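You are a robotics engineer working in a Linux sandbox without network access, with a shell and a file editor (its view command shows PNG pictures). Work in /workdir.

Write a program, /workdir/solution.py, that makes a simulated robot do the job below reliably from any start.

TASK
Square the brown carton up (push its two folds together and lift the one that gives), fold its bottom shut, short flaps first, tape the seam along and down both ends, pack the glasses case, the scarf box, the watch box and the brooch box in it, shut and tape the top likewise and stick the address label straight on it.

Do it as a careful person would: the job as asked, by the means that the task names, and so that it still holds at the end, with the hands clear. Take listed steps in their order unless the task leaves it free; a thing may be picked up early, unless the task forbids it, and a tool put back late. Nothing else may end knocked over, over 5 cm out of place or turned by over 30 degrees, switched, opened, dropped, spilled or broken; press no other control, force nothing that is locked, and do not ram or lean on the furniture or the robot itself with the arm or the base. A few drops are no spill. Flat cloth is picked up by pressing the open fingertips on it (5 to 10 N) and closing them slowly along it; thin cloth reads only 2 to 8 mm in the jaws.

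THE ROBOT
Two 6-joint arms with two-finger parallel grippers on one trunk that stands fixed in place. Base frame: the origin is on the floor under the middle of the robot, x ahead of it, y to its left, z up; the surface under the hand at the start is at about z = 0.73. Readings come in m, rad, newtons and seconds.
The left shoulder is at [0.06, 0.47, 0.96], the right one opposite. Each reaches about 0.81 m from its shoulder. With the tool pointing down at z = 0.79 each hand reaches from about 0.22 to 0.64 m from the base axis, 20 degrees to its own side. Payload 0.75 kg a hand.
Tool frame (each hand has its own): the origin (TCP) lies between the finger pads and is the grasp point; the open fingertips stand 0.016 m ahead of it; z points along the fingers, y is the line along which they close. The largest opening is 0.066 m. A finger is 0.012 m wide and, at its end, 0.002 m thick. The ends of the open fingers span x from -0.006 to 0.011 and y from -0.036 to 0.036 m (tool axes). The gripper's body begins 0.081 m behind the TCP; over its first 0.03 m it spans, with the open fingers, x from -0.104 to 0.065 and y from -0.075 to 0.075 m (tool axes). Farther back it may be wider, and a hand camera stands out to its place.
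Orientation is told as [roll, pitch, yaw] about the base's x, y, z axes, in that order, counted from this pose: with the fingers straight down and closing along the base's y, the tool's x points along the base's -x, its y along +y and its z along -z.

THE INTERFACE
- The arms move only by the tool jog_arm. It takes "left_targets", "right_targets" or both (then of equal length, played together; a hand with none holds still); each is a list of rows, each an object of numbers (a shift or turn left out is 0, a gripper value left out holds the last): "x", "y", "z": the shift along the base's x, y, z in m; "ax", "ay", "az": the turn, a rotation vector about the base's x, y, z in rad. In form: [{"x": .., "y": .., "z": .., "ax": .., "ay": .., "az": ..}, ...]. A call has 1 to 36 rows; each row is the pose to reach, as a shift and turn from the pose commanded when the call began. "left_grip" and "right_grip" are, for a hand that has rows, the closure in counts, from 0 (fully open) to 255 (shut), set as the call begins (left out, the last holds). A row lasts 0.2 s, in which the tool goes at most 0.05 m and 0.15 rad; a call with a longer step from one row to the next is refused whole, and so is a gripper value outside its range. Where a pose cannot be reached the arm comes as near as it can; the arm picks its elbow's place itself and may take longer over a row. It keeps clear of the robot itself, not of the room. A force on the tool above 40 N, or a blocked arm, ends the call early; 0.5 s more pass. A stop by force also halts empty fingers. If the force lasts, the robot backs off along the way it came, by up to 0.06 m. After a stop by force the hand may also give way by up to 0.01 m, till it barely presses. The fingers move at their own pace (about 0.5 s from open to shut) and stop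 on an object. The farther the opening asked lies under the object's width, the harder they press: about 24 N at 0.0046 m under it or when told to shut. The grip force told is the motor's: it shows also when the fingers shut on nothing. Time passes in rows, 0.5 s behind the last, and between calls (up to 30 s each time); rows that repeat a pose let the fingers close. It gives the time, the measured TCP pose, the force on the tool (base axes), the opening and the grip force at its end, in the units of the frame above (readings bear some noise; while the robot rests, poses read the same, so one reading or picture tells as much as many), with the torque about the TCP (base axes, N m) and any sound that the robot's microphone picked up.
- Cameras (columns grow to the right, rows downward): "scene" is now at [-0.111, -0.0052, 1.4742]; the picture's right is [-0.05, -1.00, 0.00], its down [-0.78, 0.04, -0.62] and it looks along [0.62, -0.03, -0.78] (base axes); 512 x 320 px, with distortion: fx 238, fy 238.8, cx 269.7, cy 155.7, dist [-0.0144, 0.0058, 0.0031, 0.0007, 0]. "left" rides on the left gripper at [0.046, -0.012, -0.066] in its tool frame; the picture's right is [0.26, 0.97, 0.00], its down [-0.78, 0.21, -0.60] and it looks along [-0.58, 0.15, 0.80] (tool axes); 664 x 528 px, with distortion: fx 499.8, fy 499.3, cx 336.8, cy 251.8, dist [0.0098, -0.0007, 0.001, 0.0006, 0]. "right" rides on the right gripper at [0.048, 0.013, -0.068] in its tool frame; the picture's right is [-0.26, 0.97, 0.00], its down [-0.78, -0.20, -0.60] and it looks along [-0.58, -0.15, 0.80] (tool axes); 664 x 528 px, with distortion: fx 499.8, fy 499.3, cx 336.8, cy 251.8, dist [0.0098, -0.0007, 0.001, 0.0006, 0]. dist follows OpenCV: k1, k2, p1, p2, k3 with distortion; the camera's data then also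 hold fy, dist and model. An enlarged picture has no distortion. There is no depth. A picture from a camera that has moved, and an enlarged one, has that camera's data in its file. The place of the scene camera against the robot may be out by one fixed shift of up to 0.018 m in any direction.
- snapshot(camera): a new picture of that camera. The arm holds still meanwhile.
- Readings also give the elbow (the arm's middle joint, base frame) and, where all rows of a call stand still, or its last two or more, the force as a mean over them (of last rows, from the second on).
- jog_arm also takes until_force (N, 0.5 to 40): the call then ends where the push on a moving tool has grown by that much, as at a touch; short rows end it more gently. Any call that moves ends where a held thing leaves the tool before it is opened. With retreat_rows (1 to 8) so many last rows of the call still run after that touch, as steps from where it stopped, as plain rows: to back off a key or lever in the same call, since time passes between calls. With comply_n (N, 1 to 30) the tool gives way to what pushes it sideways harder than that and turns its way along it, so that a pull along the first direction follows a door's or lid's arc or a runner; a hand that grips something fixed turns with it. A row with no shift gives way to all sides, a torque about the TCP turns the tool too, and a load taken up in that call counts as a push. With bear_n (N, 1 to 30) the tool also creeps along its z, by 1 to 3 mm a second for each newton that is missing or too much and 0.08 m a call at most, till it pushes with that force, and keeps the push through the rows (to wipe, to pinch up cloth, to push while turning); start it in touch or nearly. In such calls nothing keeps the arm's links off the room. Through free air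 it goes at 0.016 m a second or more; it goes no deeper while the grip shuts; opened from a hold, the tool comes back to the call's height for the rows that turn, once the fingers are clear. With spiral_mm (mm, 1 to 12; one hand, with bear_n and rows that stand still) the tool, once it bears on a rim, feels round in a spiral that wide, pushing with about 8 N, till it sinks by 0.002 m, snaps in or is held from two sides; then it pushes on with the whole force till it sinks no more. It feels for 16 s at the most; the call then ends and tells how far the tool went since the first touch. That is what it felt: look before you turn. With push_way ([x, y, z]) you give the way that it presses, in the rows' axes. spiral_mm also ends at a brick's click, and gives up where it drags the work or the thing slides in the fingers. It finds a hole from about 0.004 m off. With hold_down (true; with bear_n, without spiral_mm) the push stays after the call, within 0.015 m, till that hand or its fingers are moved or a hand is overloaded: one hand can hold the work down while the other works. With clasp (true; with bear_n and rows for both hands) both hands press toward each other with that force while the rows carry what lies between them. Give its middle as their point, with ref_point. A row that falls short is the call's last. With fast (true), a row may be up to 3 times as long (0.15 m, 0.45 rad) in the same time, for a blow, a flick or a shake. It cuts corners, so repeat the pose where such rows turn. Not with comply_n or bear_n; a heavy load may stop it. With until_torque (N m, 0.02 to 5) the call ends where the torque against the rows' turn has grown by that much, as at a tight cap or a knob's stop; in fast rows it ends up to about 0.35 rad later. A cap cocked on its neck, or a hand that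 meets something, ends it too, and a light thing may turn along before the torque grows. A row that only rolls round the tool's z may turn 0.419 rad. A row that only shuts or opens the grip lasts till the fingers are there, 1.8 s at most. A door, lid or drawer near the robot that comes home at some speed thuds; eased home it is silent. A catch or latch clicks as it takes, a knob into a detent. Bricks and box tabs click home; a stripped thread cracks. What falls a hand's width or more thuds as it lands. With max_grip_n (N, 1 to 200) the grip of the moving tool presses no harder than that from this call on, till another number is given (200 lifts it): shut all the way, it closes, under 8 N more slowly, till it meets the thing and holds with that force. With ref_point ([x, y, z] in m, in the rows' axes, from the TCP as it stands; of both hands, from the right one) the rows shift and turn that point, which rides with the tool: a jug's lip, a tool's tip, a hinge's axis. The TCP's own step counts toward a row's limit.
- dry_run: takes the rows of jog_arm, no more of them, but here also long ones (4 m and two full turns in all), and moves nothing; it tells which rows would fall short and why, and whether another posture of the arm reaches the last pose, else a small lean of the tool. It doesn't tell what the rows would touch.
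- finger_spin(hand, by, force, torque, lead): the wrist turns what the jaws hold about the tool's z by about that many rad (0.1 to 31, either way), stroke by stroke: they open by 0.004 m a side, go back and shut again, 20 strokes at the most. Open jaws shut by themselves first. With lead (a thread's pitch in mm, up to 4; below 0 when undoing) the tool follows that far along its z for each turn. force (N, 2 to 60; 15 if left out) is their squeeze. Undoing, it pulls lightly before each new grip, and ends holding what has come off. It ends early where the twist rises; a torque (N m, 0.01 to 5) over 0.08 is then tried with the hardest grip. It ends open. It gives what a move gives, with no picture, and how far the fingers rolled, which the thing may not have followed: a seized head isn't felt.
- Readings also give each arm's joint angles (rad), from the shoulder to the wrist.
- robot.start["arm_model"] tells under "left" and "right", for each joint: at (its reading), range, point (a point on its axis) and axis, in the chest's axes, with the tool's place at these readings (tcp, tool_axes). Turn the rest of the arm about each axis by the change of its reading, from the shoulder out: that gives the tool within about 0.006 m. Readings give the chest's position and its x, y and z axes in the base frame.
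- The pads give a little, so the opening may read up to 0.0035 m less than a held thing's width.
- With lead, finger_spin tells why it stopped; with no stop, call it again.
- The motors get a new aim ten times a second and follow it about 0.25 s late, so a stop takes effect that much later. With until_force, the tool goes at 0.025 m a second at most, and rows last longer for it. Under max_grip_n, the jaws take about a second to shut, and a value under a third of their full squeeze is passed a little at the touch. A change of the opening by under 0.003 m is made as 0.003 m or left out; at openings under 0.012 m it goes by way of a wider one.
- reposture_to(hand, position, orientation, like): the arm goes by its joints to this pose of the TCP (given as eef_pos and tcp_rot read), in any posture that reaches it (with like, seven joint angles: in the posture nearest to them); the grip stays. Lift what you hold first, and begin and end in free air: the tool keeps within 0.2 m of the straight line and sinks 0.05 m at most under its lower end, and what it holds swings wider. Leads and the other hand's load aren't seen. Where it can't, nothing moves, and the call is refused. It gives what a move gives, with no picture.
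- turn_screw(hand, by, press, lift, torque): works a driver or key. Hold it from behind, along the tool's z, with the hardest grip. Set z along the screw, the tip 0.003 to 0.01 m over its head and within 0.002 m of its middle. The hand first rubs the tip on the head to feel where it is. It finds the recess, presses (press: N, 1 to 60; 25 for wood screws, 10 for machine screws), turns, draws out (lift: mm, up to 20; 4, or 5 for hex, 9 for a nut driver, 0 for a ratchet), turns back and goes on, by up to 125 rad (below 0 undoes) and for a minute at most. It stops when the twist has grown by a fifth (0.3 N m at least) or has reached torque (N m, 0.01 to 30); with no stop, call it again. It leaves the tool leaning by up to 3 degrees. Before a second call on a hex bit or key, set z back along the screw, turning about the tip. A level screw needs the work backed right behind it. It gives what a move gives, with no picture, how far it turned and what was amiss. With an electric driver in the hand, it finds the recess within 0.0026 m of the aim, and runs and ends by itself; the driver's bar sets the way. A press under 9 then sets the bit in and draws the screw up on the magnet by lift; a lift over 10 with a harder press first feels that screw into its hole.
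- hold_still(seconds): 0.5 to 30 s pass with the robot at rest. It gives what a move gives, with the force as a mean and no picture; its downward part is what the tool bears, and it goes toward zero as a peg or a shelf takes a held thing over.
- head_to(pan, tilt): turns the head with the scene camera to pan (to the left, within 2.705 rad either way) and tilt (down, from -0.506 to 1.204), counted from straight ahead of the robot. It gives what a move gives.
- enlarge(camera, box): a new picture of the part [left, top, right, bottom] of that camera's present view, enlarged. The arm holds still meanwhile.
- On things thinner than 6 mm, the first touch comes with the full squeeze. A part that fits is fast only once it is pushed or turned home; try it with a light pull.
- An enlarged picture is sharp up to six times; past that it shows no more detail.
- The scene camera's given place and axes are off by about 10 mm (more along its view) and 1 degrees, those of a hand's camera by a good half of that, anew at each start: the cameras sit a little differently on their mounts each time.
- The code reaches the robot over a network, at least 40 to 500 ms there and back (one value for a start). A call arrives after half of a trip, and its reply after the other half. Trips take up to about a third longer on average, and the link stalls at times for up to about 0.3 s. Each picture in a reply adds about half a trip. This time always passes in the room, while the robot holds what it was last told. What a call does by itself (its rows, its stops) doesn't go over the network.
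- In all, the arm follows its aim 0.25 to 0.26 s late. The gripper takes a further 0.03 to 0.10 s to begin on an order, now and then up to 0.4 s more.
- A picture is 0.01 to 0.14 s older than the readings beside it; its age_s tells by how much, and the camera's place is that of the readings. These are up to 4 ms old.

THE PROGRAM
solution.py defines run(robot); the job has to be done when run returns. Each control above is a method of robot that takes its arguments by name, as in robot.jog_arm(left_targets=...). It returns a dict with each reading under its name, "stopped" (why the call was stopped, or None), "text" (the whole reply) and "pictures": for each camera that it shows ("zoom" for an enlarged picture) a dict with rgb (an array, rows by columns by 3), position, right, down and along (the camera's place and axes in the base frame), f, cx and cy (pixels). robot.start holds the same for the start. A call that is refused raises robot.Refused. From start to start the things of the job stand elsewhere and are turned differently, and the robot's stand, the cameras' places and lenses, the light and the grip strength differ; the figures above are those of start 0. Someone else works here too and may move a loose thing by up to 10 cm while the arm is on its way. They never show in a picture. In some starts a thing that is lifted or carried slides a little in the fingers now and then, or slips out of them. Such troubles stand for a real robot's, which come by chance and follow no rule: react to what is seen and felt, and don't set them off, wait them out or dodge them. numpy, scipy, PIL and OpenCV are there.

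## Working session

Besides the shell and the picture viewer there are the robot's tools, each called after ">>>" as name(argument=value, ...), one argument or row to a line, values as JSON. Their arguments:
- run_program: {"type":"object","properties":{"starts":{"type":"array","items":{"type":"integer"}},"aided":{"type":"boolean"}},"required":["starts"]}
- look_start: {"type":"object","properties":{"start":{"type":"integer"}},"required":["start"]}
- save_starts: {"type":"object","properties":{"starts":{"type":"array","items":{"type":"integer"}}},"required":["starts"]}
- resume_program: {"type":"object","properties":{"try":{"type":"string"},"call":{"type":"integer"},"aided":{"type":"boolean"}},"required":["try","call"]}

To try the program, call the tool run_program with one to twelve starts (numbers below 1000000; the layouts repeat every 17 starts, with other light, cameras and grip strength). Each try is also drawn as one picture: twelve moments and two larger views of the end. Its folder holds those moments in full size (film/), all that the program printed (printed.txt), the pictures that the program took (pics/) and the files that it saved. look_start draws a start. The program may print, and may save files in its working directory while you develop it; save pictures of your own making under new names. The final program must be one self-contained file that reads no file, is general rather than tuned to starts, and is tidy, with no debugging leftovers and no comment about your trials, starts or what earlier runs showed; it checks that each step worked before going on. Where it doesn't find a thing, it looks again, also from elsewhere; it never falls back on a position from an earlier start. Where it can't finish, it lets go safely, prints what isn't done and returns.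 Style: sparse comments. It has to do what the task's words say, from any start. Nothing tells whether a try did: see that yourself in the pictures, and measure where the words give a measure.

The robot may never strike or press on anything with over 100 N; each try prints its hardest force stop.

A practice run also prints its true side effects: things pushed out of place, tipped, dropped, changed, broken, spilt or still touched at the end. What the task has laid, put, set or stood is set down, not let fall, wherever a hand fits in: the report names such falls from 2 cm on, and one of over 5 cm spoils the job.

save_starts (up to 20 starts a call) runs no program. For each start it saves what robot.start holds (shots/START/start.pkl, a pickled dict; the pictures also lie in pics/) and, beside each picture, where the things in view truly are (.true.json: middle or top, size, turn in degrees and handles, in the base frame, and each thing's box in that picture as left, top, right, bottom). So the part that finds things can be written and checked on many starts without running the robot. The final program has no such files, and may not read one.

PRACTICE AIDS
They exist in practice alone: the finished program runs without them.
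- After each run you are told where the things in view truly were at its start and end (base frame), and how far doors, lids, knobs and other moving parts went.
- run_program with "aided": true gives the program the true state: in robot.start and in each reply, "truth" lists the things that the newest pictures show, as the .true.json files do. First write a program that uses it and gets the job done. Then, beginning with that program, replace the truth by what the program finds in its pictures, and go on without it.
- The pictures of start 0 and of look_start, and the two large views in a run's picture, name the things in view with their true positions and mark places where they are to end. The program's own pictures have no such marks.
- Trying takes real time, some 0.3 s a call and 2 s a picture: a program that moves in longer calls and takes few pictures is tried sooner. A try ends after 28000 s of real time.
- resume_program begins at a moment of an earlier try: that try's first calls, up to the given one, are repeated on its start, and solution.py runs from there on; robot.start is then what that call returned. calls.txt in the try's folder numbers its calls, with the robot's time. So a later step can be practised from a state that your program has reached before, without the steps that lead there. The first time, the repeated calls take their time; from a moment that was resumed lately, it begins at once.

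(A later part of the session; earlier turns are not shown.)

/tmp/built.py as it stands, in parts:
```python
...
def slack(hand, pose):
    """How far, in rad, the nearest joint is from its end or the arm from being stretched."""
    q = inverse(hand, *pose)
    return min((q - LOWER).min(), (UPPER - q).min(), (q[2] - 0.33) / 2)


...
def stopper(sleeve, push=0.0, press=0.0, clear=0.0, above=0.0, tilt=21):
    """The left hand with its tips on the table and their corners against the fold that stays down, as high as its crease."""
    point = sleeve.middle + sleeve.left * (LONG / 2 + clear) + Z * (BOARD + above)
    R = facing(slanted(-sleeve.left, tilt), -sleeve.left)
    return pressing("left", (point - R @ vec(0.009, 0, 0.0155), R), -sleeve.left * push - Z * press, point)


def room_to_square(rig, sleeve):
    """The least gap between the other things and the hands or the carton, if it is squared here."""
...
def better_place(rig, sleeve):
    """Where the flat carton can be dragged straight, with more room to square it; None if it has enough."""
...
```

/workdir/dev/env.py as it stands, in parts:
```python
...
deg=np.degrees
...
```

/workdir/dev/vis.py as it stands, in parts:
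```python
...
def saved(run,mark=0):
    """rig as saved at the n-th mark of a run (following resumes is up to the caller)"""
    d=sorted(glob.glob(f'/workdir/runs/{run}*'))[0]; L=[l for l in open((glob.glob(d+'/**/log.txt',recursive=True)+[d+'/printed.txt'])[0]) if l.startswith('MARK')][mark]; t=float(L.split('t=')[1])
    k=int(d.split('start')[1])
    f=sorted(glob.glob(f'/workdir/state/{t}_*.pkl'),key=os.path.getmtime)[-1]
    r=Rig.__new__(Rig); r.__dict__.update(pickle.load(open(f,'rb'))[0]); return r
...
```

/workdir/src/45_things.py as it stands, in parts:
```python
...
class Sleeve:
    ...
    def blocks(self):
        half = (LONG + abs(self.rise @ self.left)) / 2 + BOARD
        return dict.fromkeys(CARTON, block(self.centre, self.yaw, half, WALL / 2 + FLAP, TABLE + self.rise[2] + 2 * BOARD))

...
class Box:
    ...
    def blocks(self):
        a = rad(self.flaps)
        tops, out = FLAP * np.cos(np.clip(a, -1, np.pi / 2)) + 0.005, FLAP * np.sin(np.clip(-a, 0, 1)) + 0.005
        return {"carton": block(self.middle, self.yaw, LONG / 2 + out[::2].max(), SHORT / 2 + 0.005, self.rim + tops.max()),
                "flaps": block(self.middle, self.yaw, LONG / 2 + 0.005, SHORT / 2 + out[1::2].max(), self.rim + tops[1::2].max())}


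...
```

```bash
cd /workdir && cut -c1-200 runs/105_start25/log.txt | head -70
```

```text
MARK 0:find_the_things cpu 10 call 47 t=94.2
   [49] miss carton #1 [0.84  0.698]
Squaring again: the left hand cannot reach [ 0.5  -0.01  0.75]
squeezed:  wall 2 B 0 -0 0 0 T 0 ? ? 0
raised -18:  wall 2 B 0 -0 0 0 T 0 ? 0 0
stood:  wall 2 B 0 -0 0 0 T 0 ? 0 0
alone:  wall 2 B 0 -0 0 0 T ? ? 0 0
overbent:  wall 2 B 0 ? 0 0 T 0 ? 0 0
Squaring again: the left hand cannot reach [ 0.5  -0.01  0.77]
Squaring again: the left hand cannot reach [ 0.5  -0.01  0.75]
squeezed:  wall 2 B 0 -0 0 0 T 0 ? ? 0
raised -16:  wall 2 B 0 -0 0 0 T 0 ? 0 0
stood:  wall 2 B 0 -0 0 0 T 0 ? 0 0
alone:  wall 2 B 0 -0 0 0 T ? ? ? 0
overbent:  wall 2 B 0 ? 0 0 T 0 ? 0 0
Squaring again: the left hand cannot reach [ 0.5  -0.01  0.77]
   [156] miss carton #1 [0.803 0.79 ]
   [157] miss carton #2 [0.826 0.81 ]
Squaring again: the left hand cannot reach [ 0.49 -0.02  0.74]
   [175] miss carton #1 [0.837 0.718]
   [182] miss carton #1 [0.582 0.591]
   [185] miss carton #1 [0.816 0.776]
Squaring again: the left hand cannot reach [ 0.5  -0.01  0.77]
Squaring again: the left hand cannot reach [ 0.5  -0.    0.75]
Trouble: the carton does not open
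['square_up:168']
trouble: c=[0. 0. 0.] long=[1. 0. 0.] up=[0. 0. 1.] wall ? B ? 0 ? ? T ? ? ? ?
Squaring again: the left hand cannot reach [ 0.5  -0.    0.75]
Squaring again: the left hand cannot reach [ 0.5  -0.    0.75]
Squaring again: the left hand cannot reach [ 0.5  -0.    0.75]
squeezed:  wall 2 B 0 0 0 0 T 0 ? 0 0
raised -46:  wall 2 B 0 0 0 0 T 0 ? 0 0
   [277] miss carton #1 [0.829 0.816]
squeezed:  wall 2 B 0 ? 0 0 T 0 ? 0 0
raised -41:  wall 2 B 0 ? 0 0 T 0 ? 0 0
   [301] miss carton #1 [0.803 0.727]
   [302] miss carton #2 [0.818 0.719]
squeezed:  wall 2 B 0 ? 0 0 T 0 ? 0 -0
raised -37:  wall 2 B 0 ? 0 0 T 0 ? 0 -0
   [318] miss carton #1 [0.708 0.55 ]
   [319] miss carton #2 [0.703 0.524]
   [332] miss carton #1 [0.773 0.68 ]
   [333] miss carton #2 [0.794 0.644]
squeezed:  wall 2 B 0 ? 0 0 T 0 ? 0 -0
raised -29:  wall 2 B 0 ? 0 0 T 0 ? 0 -0
   [349] miss carton #1 [0.727 0.63 ]
   [350] miss carton #2 [0.698 0.486]
   [354] miss carton #1 [0.783 0.686]
   [355] miss carton #2 [0.783 0.671]
squeezed:  wall 2 B 0 ? 0 0 T 0 ? 0 -0
raised -36:  wall 2 B 0 ? 0 0 T 0 ? 0 -0
   [371] miss carton #1 [0.736 0.656]
   [372] miss carton #2 [0.676 0.484]
   [376] miss carton #1 [0.742 0.643]
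   [377] miss carton #2 [0.73  0.619]
squeezed:  wall 2 B 0 ? 0 0 T 0 ? 0 -0
raised -34:  wall 2 B 0 ? 0 0 T 0 ? 0 -0
   [393] miss carton #1 [0.75  0.646]
   [394] miss carton #2 [0.741 0.629]
Trouble: the carton does not open
['square_up:168']
trouble: c=[0. 0. 0.] long=[1. 0. 0.] up=[0. 0. 1.] wall ? B ? ? ? 0 T ? ? ? ?
squeezed:  wall 2 B 0 0 0 0 T 0 ? 0 -0
raised -35:  wall 2 B 0 0 0 0 T 0 ? 0 -0
   [430] miss carton #1 [0.735 0.614]
   [431] miss carton #2 [0.722 0.624]
   [451] miss carton #1 [0.838 0.799]
Squaring again: the left hand cannot reach [ 0.5  -0.01  0.74]
squeezed:  wall 2 B 0 0 0 0 T 0 ? ? -0
raised -15:  wall 2 B 0 0 0 0 T 0 ? 0 -0
```

```bash
cd /workdir && cat src/45_things.py
```

```text
# The things of the job

LONG, SHORT, WALL, FLAP, BOARD = 0.24, 0.17, 0.101, 0.085, 0.0035
SIZES = {"glasses case": (0.145, 0.05, 0.036), "scarf box": (0.125, 0.052, 0.03),
         "watch box": (0.066, 0.054, 0.04), "brooch box": (0.05, 0.05, 0.028), "address label": (0.114, 0.076, 0.075)}
ITEMS = list(SIZES)[:4]
CARTON = "carton", "flaps"
FLAT, SQUARE = rad(2), rad(90)
CORNERS = vec([(a, b, c) for a in (-1, 1) for b in (-1, 1) for c in (-1, 1)])
RING = vec([heading(a) for a in np.arange(24) * np.pi / 12])


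def rounded(half, radius):
    return np.vstack([CORNERS * (half - radius * cut) for cut in (*(1 - np.eye(3)), *(0.3 + 0.7 * np.eye(3)))])


class Sleeve:
    """The carton lying on its front wall: that wall's middle, the bearing of its left fold and how far it is opened."""

    name = "carton"

    def __init__(self, middle, yaw, angle):
        self.middle, self.yaw, self.angle = vec(middle[0], middle[1], TABLE), yaw, angle
        self.left, self.axis = heading(yaw), heading(yaw - np.pi / 2)
        self.rise = SHORT * (Z * np.sin(angle) - self.left * np.cos(angle))
        self.centre = self.middle + self.rise / 2 + Z * BOARD

    def parts(self):
        low = [self.middle + self.left * s * (LONG / 2 + BOARD * np.sin(self.angle)) for s in (-1, 1)]
        return [prism(low + [p + self.rise + Z * 2 * BOARD for p in low], *[self.axis * s * (WALL / 2 + FLAP) for s in (-1, 1)])]

    def blocks(self):
        half = (LONG + abs(self.rise @ self.left)) / 2 + BOARD
        return dict.fromkeys(CARTON, block(self.centre, self.yaw, half, WALL / 2 + FLAP, TABLE + self.rise[2] + 2 * BOARD))

    def skin(self):
        """Points on its end walls and along its upper ridge."""
        return vec([self.middle + self.left * a * LONG / 2 + self.rise * t + self.axis * s * (WALL / 2 + FLAP) + Z * BOARD
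                    for s in np.linspace(-1, 1, 10) for a, t in [(a, t) for a in (-1, 1) for t in (0, 0.2, 0.4, 0.7, 1)] + [(0, 0), (0, 1)]])


class Box:
    """The carton standing with an end up: middle, bearing of its long side and height of its rim.

    Its flaps, ahead, left, behind and right, are bent inward by so many degrees."""

    name = "carton"

    def __init__(self, middle, yaw, rim, flaps=(0, 0, 0, 0)):
        self.middle, self.yaw, self.rim, self.flaps = vec(middle[0], middle[1], 0), yaw, rim, vec(flaps)
        self.along, self.across = heading(yaw), heading(yaw + np.pi / 2)

    def at(self, along, across, up=0.0):
        return self.middle + self.along * along + self.across * across + Z * (self.rim + up)

    def near_yaw(self, yaw):
        halves = int(round((yaw - self.yaw) / np.pi))
        return Box(self.middle, self.yaw + halves * np.pi, self.rim, np.roll(self.flaps, 2 * halves))

    def bent(self, short, long):
        return Box(self.middle, self.yaw, self.rim, (short, long, short, long))

    def folded(self, angles):
        return Box(self.middle, self.yaw, self.rim, [angles.get(k, a) for k, a in enumerate(self.flaps)])

    def parts(self):
        parts = [slab(self.middle, self.yaw, LONG + 2 * BOARD, SHORT + 2 * BOARD, TABLE, self.rim)]
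        for k, a in enumerate(rad(self.flaps)):
            out, side = heading(self.yaw + k * np.pi / 2), heading(self.yaw + (k + 1) * np.pi / 2)
            depth, width = ((LONG, SHORT), (SHORT, LONG))[k % 2]
            hinge = self.at(0, 0, 0.004 * (k % 2 - 1)) + out * depth / 2
            edge = prism([hinge + side * s * (width / 2 - 0.002) for s in (-1, 1)], 0, BOARD * (out * np.cos(a) + Z * np.sin(a)))
            parts.append(prism(edge, 0, FLAP * (Z * np.cos(a) - out * np.sin(a))))
        return parts

    def blocks(self):
        a = rad(self.flaps)
        tops, out = FLAP * np.cos(np.clip(a, -1, np.pi / 2)) + 0.005, FLAP * np.sin(np.clip(-a, 0, 1)) + 0.005
        return {"carton": block(self.middle, self.yaw, LONG / 2 + out[::2].max(), SHORT / 2 + 0.005, self.rim + tops.max()),
                "flaps": block(self.middle, self.yaw, LONG / 2 + 0.005, SHORT / 2 + out[1::2].max(), self.rim + tops[1::2].max())}


class Item:
    """A thing that lies on the table with its long side along yaw; for the label, on its feeder."""

    def __init__(self, name, middle, yaw, size=None):
        self.name, self.middle, self.yaw, self.size = name, vec(middle[0], middle[1], TABLE), yaw, size or SIZES[name]
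        self.length, self.width, self.height = self.size
        self.period = np.pi / 2 if self.length == self.width else np.pi

    def moved(self, middle, yaw):
        return Item(self.name, middle, yaw, self.size)

    def skin(self):
        spots = vec([(u * self.length / 2, v * self.width / 2, 0.01) for u in np.linspace(-1, 1, 9) for v in (-1, 0, 1)])
        return self.middle + spots @ rz(self.yaw).T

    def parts(self, grow=0.0):
        half = vec(self.length, self.width, self.height * (self.name in ITEMS)) / 2 + grow
        points = rounded(half, 0.012) if self.name == "glasses case" else CORNERS * half
        return [self.middle + Z * (self.height - half[2] + grow) + points @ rz(self.yaw).T]

    def block(self, grow=0.0):
        return block(self.middle, self.yaw, self.length / 2 + grow, self.width / 2 + grow, TABLE + self.height + grow)

    def blocks(self):
        if self.name in ITEMS:
            return {self.name: self.block()}
        return {self.name: self.block(0.004), "feeder": block(self.middle + heading(self.yaw) * 0.026, self.yaw, 0.06, 0.06, TABLE + self.height)}


# The tape gun's axes: u from handle to roller, v toward the roll, w along the roller; its origin is in the roller.

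ROLLER = 0.0125
GUN_ROLL = prism(vec(-0.106, 0.061, 0) + 0.052 * RING, Z * 0.0245, -Z * 0.0245)
GUN_ROLLER = prism(ROLLER * RING[::2], Z * 0.024, -Z * 0.024)
GUN_STRIP = np.vstack([GUN_ROLLER, prism([(-0.105, 0.009, 0)], Z * 0.024, -Z * 0.024)])
GUN_HUB = vec(-0.106, 0.061, 0.024) + 0.0365 * RING
GUN_CORE = vec(-0.106, 0.061, 0.024) + 0.046 * RING
GUN_HANDLE = vec(-0.231, 0.037, 0) + rounded(vec(0.064, 0.011, 0.016), 0.004)


class Gun:
    """The tape gun lying on its side plate or, flipped, with that plate up."""

    name, flipped = "tape gun", False

    def __init__(self, middle, yaw, flipped=False):
        self.middle, self.yaw, self.flipped = vec(middle[0], middle[1], TABLE + 0.029 - 0.003 * flipped), yaw, flipped

    def at(self, points):
        return self.middle + (points - vec(-0.17, 0.045, 0)) @ (rz(self.yaw) @ rx(np.pi * self.flipped)).T

    def parts(self, *which):
        return [self.at(p) for p in which or (GUN_ROLL, GUN_HANDLE)]

    def blocks(self):
        return {name: block(self.at(vec(u, v, 0)), self.yaw + a * (-1) ** self.flipped, du, dv, TABLE + top) for name, u, v, a, du, dv, top in
                (("roll", -0.106, 0.061, 0, 0.053, 0.036, 0.058), ("roll's sides", -0.106, 0.061, 0, 0.036, 0.053, 0.058),
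                 ("nose", -0.03, 0.022, -0.5, 0.05, 0.022, 0.058), ("handle", -0.231, 0.037, 0, 0.064, 0.012, 0.046))}


def carton_evidence(rig, view):
    return evidence(rig, view, ["carton"], ["table", "white"])


def spot_sleeve(rig, view, angles):
    """Fits the lying carton, flat or beginning at these angles, and takes the best fit."""
    def build(x):
        return Sleeve(x, x[2], max(x[3], FLAT) if angle > FLAT else FLAT)

    found, best, score = carton_evidence(rig, view), None, 0.84
    for angle in angles:
        for p in patches(view, found, TABLE + SHORT / 2 * np.sin(angle), 0.015)[:1]:
            sleeve = build(fit([(view, found, lambda x: build(x).parts())],
                               (p[0], p[1] + SHORT / 2 * np.cos(angle), np.pi / 2, angle), (0.02, 0.02, 0.25, 0.25), 26))
            match, seen = edge_match(view, found, sleeve.parts())
            if match > score and seen > 0.3:
                best, score = sleeve, match + 0.01
        if score > 0.975:
            break
    return best


def spot_box(rig, views, guess, free):
    """Fits the carton's place and the free flaps, first near the guess and then farther off."""
    def build(x):
        flaps = guess.flaps.copy()
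        flaps[free] = x[3:]
        return Box(x, x[2], guess.rim, flaps)

    def shape(x):
        return build(x).parts()

    layers = [(view, carton_evidence(rig, view), shape) for view in views]
    x = np.r_[guess.middle[:2], guess.yaw, guess.flaps[free]]
    for reach in (0.008, 0.03, 0.008):
        x = fit(layers, x, np.r_[reach, reach, reach * 6, np.full(len(free), 8)], 18 + 2 * len(free), stay=8)
        if min(edge_match(*layers[0][:2], shape(x)) - vec(0.83, 0.3)) > 0:
            return build(x)
    return None


def item_evidence(rig, view, name):
    """The item's colour, with the print on it filled in. The standing carton may hide some of it."""
    if name in ITEMS:
        found = evidence(rig, view, [name], ["table", "carton", "white"]) - 0.3 * evidence(rig, view, set(ITEMS) - {name}, [])
        box = rig.things.get("carton")
        if isinstance(box, Box) and ((np.vstack(box.parts()) - view.place) @ view.axes[:, 2]).min() > 0.02:
            found[(outline(view, box.parts()) > 0) & (found < 0)] = 0
    else:
        bright = tint(view.rgb)[..., 2] > rig.table_tint[view.name][2] - 0.25
        found = np.where((evidence(rig, view, ["white"]) > 0) & bright, 1, -1).astype(np.float32)
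    size = 2 * int(0.004 * view.focal[0] / (view.place[2] - TABLE)) + 3
    own = (found > 0.3).astype(np.uint8)
    return np.where(cv2.morphologyEx(own, cv2.MORPH_CLOSE, np.ones((size, size), np.uint8)) > own, np.float32(1), found)


def fit_item(view, found, guess, reach=0.005, stay=0.0):
    """The item, how well it fits and how much of it is seen, and by how much its size seems off."""
    def shape(x):
        return guess.moved(x, x[2]).parts(x[3])

    x = fit([(view, found, shape)], (*guess.middle[:2], guess.yaw, 0), (reach, reach, 24 * reach, 0.001), stay=stay)
    return guess.moved(x, x[2]), likeness(view, found, shape(x)), abs(x[3])


def spot_item(rig, view, name):
    """Finds the best fit among the patches of the item's colour; failing a good one, also for the item on its side."""
    found, (length, width, height) = item_evidence(rig, view, name), SIZES[name]
    best, score = None, 0.8
    for size in [(length, width, height), (length, height, width)][:1 + (name in ITEMS)]:
        for p in patches(view, found, TABLE + size[2] * (0.7 if name in ITEMS else 1), length * width * 0.3)[:6]:
            guess = max((Item(name, p, a, size) for a in np.arange(-8, 8) * np.pi / 16),
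                        key=lambda i: (found * outline(view, i.parts())).sum())
            item, (alike, seen), misfit = fit_item(view, found, guess)
            middle = outline(view, [slab(item.middle, item.yaw, 0.02, 0.02, TABLE + size[2], TABLE + size[2])]) > 0
            solid = name != "glasses case" or (middle.any() and found[middle].mean() > 0.7)
            if solid and seen > 0.6 and misfit < (0.003 if name in ITEMS else 0.005) and alike - 20 * misfit > score:
                best, score = item.moved(item.middle, wrap(item.yaw, np.pi)), alike - 20 * misfit
        if score > 0.91:
            break
        score += 0.03
    return best


def spot_gun(rig, view, guess=None):
    """Fits the gun where it is guessed, or with its hub and handle on two red patches."""
    layers = [(view, evidence(rig, view, ["red", "tape"]), lambda x: Gun(x, x[2]).parts()),
              (view, evidence(rig, view, ["red"]), lambda x: Gun(x, x[2]).parts(GUN_HUB, GUN_HANDLE))]
    reds = patches(view, layers[1][1], TABLE + 0.045, 0.001)[:4]
    starts = [(*(a + b)[:2] / 2, bearing(a - b) - 0.19) for a in reds for b in reds if 0.08 < norm(a - b) < 0.17]
    for start in ([(*guess.middle[:2], guess.yaw)] if guess else []) + starts:
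        x = fit(layers, start, (0.006, 0.006, 0.06))
        if min(min(likeness(v, found, shape(x)) - vec(0.8, 0.3)) for v, found, shape in layers) > 0:
            return Gun(x, x[2])
    return None


def spot_flipped_gun(rig, view):
    """The grey plate hides most of the hub, so the search begins at the handle."""
    def worth(x):
        return sum((found * outline(view, shape(x))).sum() for _, found, shape in layers)

    red = cv2.morphologyEx(evidence(rig, view, ["red"], ["table", "carton", "tape"]), cv2.MORPH_CLOSE, np.ones((5, 5), np.uint8))
    layers = [(view, evidence(rig, view, ["red", "tape"], ["table"]), lambda x: Gun(x, x[2], True).parts()),
              (view, red, lambda x: Gun(x, x[2], True).parts(GUN_HUB * (1, 1, -1), GUN_HANDLE))]
    starts = [np.r_[(p + heading(a) * 0.07)[:2], a] for p in patches(view, red, TABLE + 0.03, 0.0012)[:4] for a in np.arange(32) * np.pi / 16]
    for start in sorted(starts, key=worth)[:-4:-1]:
        x = fit(layers, start, (0.008, 0.008, 0.1))
        scores = [likeness(view, red, Gun(x, x[2], True).parts(part)) for part in (GUN_HANDLE, GUN_HUB * (1, 1, -1))]
        print("flipped", x, vec(scores).ravel())  #dev
        if (vec(scores) > ((0.85, 0.4), (0.6, 0.08))).all():
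            return Gun(x, x[2], True)
    return None


def spot_clutter(rig, view, known):
    """Blocks round whatever else is on the table: low things, and the upright leaflets at the back."""
    rest = 1 - cv2.dilate(outline(view, known), np.ones((7, 7), np.uint8))
    bare = evidence(rig, view, ["table", "carton"]) > 0.2
    grid = plane(vec(rig.edge + 0.02, -0.56, TABLE + 0.008), X * 0.004, Y * 0.004, int((0.95 - rig.edge) / 0.004), 280)
    taken = (view.sample(grid, (rest * ~bare).astype(np.uint8)) > 0) & view.sees(grid)
    taken = cv2.morphologyEx(taken.astype(np.uint8), cv2.MORPH_OPEN, np.ones((3, 3), np.uint8))
    blocks = {}
    for k, contour in enumerate(cv2.findContours(taken, cv2.RETR_EXTERNAL, cv2.CHAIN_APPROX_SIMPLE)[0]):
        (col, row), (width, depth), angle = cv2.minAreaRect(contour)
        tall = contour[:, 0, 1].max() == len(taken) - 1
        if width * depth > 60:
            blocks[f"clutter {k}"] = block(grid[0, 0] + 0.004 * vec(row, col, 0), -rad(angle), depth * 0.002, width * 0.002,
                                           TABLE + (0.26 if tall else 0.028))
    return blocks


def keep(rig, thing):
    rig.blocks.update(thing.blocks())
    rig.things[thing.name] = thing
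    return thing


def find_sleeve(rig, point, angles, free=()):
    return keep(rig, rig.search("carton", lambda view: spot_sleeve(rig, view, angles), point, 2.6, free))


def find_box(rig, guess, flaps=(), free=()):
    return keep(rig, rig.search("carton", lambda view: spot_box(rig, [view], guess, list(flaps)), guess.at(0, 0, -0.03), 2.4, free))


def find_item(rig, name, point=vec(0.43, 0.13, TABLE), free=()):
    rough = rig.search(name, lambda view: spot_item(rig, view, name), point, 3, free)
    return keep(rig, spot_item(rig, rig.zoom(rough.middle + Z * rough.height, 6), name) or rough)


def find_gun(rig, point=vec(0.45, -0.55, TABLE), free=()):
    return keep(rig, rig.search("tape gun", lambda view: spot_gun(rig, view), point, 3.2, free))


def review_items(rig):
    """Brings the places of the items that still lie on the table up to date, as far as they are in view."""
    view = rig.zoom(vec(0.45, 0.1, TABLE), 2.8)
    for name in set(ITEMS) & set(rig.things):
        keep(rig, spot_item(rig, view, name) or rig.things[name])


def apart(a, b):
    """How far a thing's outline has moved."""
    return norm(a.middle - b.middle) + 0.08 * abs(wrap(a.yaw - b.yaw, np.pi))


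def approach(thing, hover, find, within=0.006):
    """Brings the hands over a thing and looks again, until it is still where they are."""
    hover(thing)
    for _ in range(4):
        before, thing = thing, find(thing)
        hover(thing)
        if apart(before, thing) < within:
            return thing
    raise Failed("the thing does not stay where it is seen")


def take_stock(rig):
    """Calibrates the arms and cameras, and finds everything on the table."""
    views, spots = [], None
    for shift in (0, 0.12):
        views += survey(rig, shift)
        spots = calibrate(rig, views)
        if spots is not None:
            break
    else:
        raise Failed("the cameras do not agree on what they see")
    rig.table_tint = {name: table_tint([v for v in views if v.name == name]) for name in rig.askew}
    view = rig.zoom(vec(0.45, -0.02, TABLE), 1.7)
    rig.edge = table_edge(rig, view)
    sleeve = find_sleeve(rig, vec(0.43, -0.22, TABLE), (FLAT, SQUARE), HANDS)
    things = [rig.search(name, lambda v: spot_item(rig, v, name), vec(0.45, 0.13, TABLE), 2.8, HANDS) for name in SIZES]
    logo = block(sleeve.middle - sleeve.left * SHORT, sleeve.yaw, 0.075, 0.03, TABLE + 0.0135)
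    level(rig, views + [view], spots, [logo] + [t.block() for t in things])
    things = [keep(rig, t) for t in things] + [find_sleeve(rig, sleeve.centre, (FLAT, SQUARE), HANDS), find_gun(rig, free=HANDS)]
    feeder = rig.blocks["feeder"]
    known = [p for t in things for p in t.parts()] + [slab(feeder, feeder[2], 0.125, 0.125, TABLE, feeder[5])]
    rig.blocks.update(spot_clutter(rig, view, known))
    del rig.blocks["unseen"], rig.blocks["back"]
```

```bash
cd /workdir && ls runs/105_start25/ runs/105_start25/pics | head -20; ls runs/105_start25/pics | sed -n 25,60p | tr '\n' ' '; sed -n 44,75p runs/105_start25/calls.txt | cut -c1-150; cat dev/vis.py dev/mont.py
```

```text
runs/105_start25/:
calls.txt
film
film.png
log.txt
pics
printed.txt
solution.py

runs/105_start25/pics:
000_left.json
000_left.png
000_right.json
000_right.png
000_scene.json
000_scene.png
006_scene.json
006_scene.png
007_zoom.json
007_zoom.png
032_right.json 032_right.png 034_right.json 034_right.png 037_right.json 037_right.png 039_right.json 039_right.png 042_right.json 042_right.png 044_right.json 044_right.png 048_zoom.json 048_zoom.png 050_zoom.json 050_zoom.png 051_zoom.json 051_zoom.png 052_zoom.json 052_zoom.png 053_zoom.json 053_zoom.png 054_zoom.json 054_zoom.png 055_zoom.json 055_zoom.png 056_zoom.json 056_zoom.png 057_zoom.json 057_zoom.png 062_zoom.json 062_zoom.png 063_zoom.json 063_zoom.png 071_zoom.json 071_zoom.png 44 90.7 s enlarge
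45 91.6 s enlarge
46 92.3 s enlarge
47 94.2 s hold_still
48 101.2 s jog_arm
49 101.5 s enlarge
50 102.1 s enlarge
51 103.6 s jog_arm
52 106.0 s jog_arm
53 107.4 s jog_arm
54 108.8 s jog_arm
55 110.3 s jog_arm
56 112.7 s jog_arm
57 113.0 s enlarge
58 118.1 s jog_arm
59 118.3 s enlarge
60 119.8 s jog_arm
61 122.2 s jog_arm
62 123.8 s jog_arm
63 126.4 s jog_arm
64 126.7 s enlarge
65 131.9 s jog_arm
66 132.1 s enlarge
67 133.8 s jog_arm
68 134.8 s jog_arm
69 136.0 s jog_arm
70 137.2 s jog_arm
71 138.4 s jog_arm
72 139.4 s reposture_to
73 140.4 s reposture_to
74 142.0 s jog_arm
75 144.0 s jog_arm
import sys; sys.path.insert(0,'/workdir/dev')
from env import *
import env
def data(k): return pickle.load(open(f'/workdir/data/{k}.pkl','rb'))
def sheet(ims,cols,w,path='/workdir/v/a.png'):
    ims=[cv2.resize(i,(w,int(i.shape[0]*w/i.shape[1])),interpolation=cv2.INTER_AREA) for i in ims]
    ims=[i if i.ndim==3 else np.dstack([i]*3) for i in ims]
    h=max(i.shape[0] for i in ims); out=np.zeros((h*-(-len(ims)//cols),w*cols,3),np.uint8)
    for n,i in enumerate(ims): out[n//cols*h:n//cols*h+i.shape[0],n%cols*w:n%cols*w+w]=i
    cv2.imwrite(path,out[...,::-1])
import json
def saved(run,mark=0):
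    """rig as saved at the n-th mark of a run (following resumes is up to the caller)"""
    d=sorted(glob.glob(f'/workdir/runs/{run}*'))[0]; L=[l for l in open((glob.glob(d+'/**/log.txt',recursive=True)+[d+'/printed.txt'])[0]) if l.startswith('MARK')][mark]; t=float(L.split('t=')[1])
    k=int(d.split('start')[1])
    f=sorted(glob.glob(f'/workdir/state/{t}_*.pkl'),key=os.path.getmtime)[-1]
    r=Rig.__new__(Rig); r.__dict__.update(pickle.load(open(f,'rb'))[0]); return r
def pic(rig,run,name):
    d=sorted(glob.glob(f'/workdir/runs/{run}*'))[0]; j=json.load(open(f'{d}/pics/{name}.json')); j['rgb']=cv2.imread(f'{d}/pics/{name}.png')[...,::-1]
    if 'position' not in j: print(j.keys())
    c=name.split('_')[1]; return rig.corrected('scene' if c=='zoom' else c,j)
def overlay(view,found,parts):
    im=view.rgb.copy(); cv2.drawContours(im,cv2.findContours(outline(view,parts),cv2.RETR_LIST,cv2.CHAIN_APPROX_NONE)[0],-1,(0,255,0),1)
    e=np.dstack([np.uint8(127+127*found)]*3); cv2.drawContours(e,cv2.findContours(outline(view,parts),cv2.RETR_LIST,cv2.CHAIN_APPROX_NONE)[0],-1,(0,255,0),1); return [im,e]
def marks(run):
    d=sorted(glob.glob(f'/workdir/runs/{run}*'))[0]
    return [(l.split()[1],int(l.split('call ')[1].split()[0])) for l in open(d+'/log.txt') if l.startswith('MARK')]
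def zoom_before(run,call,back=0):
    """name of the last enlarged picture up to that call (whole runs only)"""
    d=sorted(glob.glob(f'/workdir/runs/{run}*'))[0]
    n=sum(1 for l in open(d+'/calls.txt') if 'enlarge' in l and int(l.split()[0])<=call)
    return os.path.basename(sorted(glob.glob(d+'/pics/*zoom.png'),key=lambda f:int(os.path.basename(f).split('_')[0]))[n-1-back])[:-4]
import sys,glob,os
from PIL import Image,ImageDraw
# usage: mont.py run cols width pat... 
run=sorted(glob.glob('/workdir/runs/*'))[-1] if sys.argv[1]=='-' else sorted(glob.glob(f'/workdir/runs/{sys.argv[1]}*'))[0]
cols=int(sys.argv[2]);w=int(sys.argv[3]);fs=[]
for p in sys.argv[4:]: fs+=sorted(f for f in glob.glob(f'{run}/{p}') if f.endswith(('png','jpg')))
ims=[Image.open(f).convert('RGB') for f in fs]
ims=[i.resize((w,int(i.height*w/i.width)),Image.LANCZOS) for i in ims]
rows=[ims[i:i+cols] for i in range(0,len(ims),cols)]
W=Image.new('RGB',(w*min(cols,len(ims)),sum(max(i.height for i in r) for r in rows)));y=0;k=0
for r in rows:
    for j,i in enumerate(r):
        ImageDraw.Draw(i).text((3,3),os.path.basename(fs[k])[:-4],fill=(0,255,255));W.paste(i,(j*w,y));k+=1
    y+=max(i.height for i in r)
W.save('/workdir/v/a.png');print(run,len(fs),W.size)
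```

```bash
cd /workdir && cat > dev/t40.py <<'E'
from vis import *
r=saved('105_start25',0)
s=r.things['carton']; print(s.middle,deg(s.yaw),r.edge,room_to_square(r,s))
for n,b in r.blocks.items(): print(n,b)
t=better_place(r,s); print(t and (t.middle,room_to_square(r,t)))
print([slack("left", stopper(s, clear=0.01, above=a)) for a in (0,0.07)])
E
cd dev && python t40.py; cd ..; python dev/mont.py 105_start25 3 420 pics/044_zoom.png pics/048_zoom.png pics/050_zoom.png pics/05[1-7]_zoom.png pics/06[23]_zoom.png
```

```text
[ 0.485 -0.137  0.73 ] 90.76717124494718 0.29400000000000004 -0.005726119071811197
table [0.   0.   0.   3.   3.   0.73]
platform [-0.81  0.    0.    1.    1.    0.85]
mast [-1.    0.    0.    1.    0.25  2.  ]
left base [0.06 0.47 0.   0.06 0.06 0.98]
right base [ 0.06 -0.47  0.    0.06  0.06  0.98]
carton [ 0.487 -0.222  1.584  0.208  0.136  0.743]
flaps [ 0.487 -0.222  1.584  0.208  0.136  0.743]
glasses case [0.448 0.084 1.397 0.072 0.025 0.766]
scarf box [0.563 0.134 1.532 0.062 0.026 0.76 ]
watch box [ 0.366  0.056 -1.501  0.033  0.027  0.77 ]
brooch box [ 0.338  0.245 -0.473  0.025  0.025  0.758]
address label [0.647 0.117 0.007 0.061 0.042 0.809]
feeder [0.673 0.117 0.007 0.06  0.06  0.805]
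roll [ 0.539 -0.548  0.18   0.053  0.036  0.788]
roll's sides [ 0.539 -0.548  0.18   0.036  0.053  0.788]
nose [ 0.62  -0.572 -0.32   0.05   0.022  0.788]
handle [ 0.42  -0.594  0.18   0.064  0.012  0.776]
clutter 0 [ 0.868 -0.286 -1.571  0.238  0.094  0.99 ]
clutter 1 [ 0.808  0.518 -1.571  0.038  0.094  0.758]
clutter 3 [ 0.57   0.47  -1.571  0.014  0.076  0.758]
clutter 4 [ 0.568  0.518 -1.571  0.014  0.078  0.758]
clutter 5 [ 0.568  0.302 -1.571  0.03   0.082  0.758]
clutter 6 [ 0.574  0.42  -1.571  0.012  0.104  0.758]
clutter 7 [ 0.574  0.367 -1.549  0.013  0.104  0.758]
clutter 12 [ 0.402  0.502 -1.488  0.028  0.049  0.758]
clutter 13 [ 0.356 -0.506 -1.571  0.046  0.01   0.758]
clutter 14 [ 0.324 -0.516 -1.571  0.044  0.01   0.758]
(array([ 0.495, -0.147,  0.73 ]), np.float64(0.00506345266747689))
[np.float64(0.1055644526457502), np.float64(0.22272610662919112)]
/workdir/runs/105_start25 11 (1260, 1048)
```

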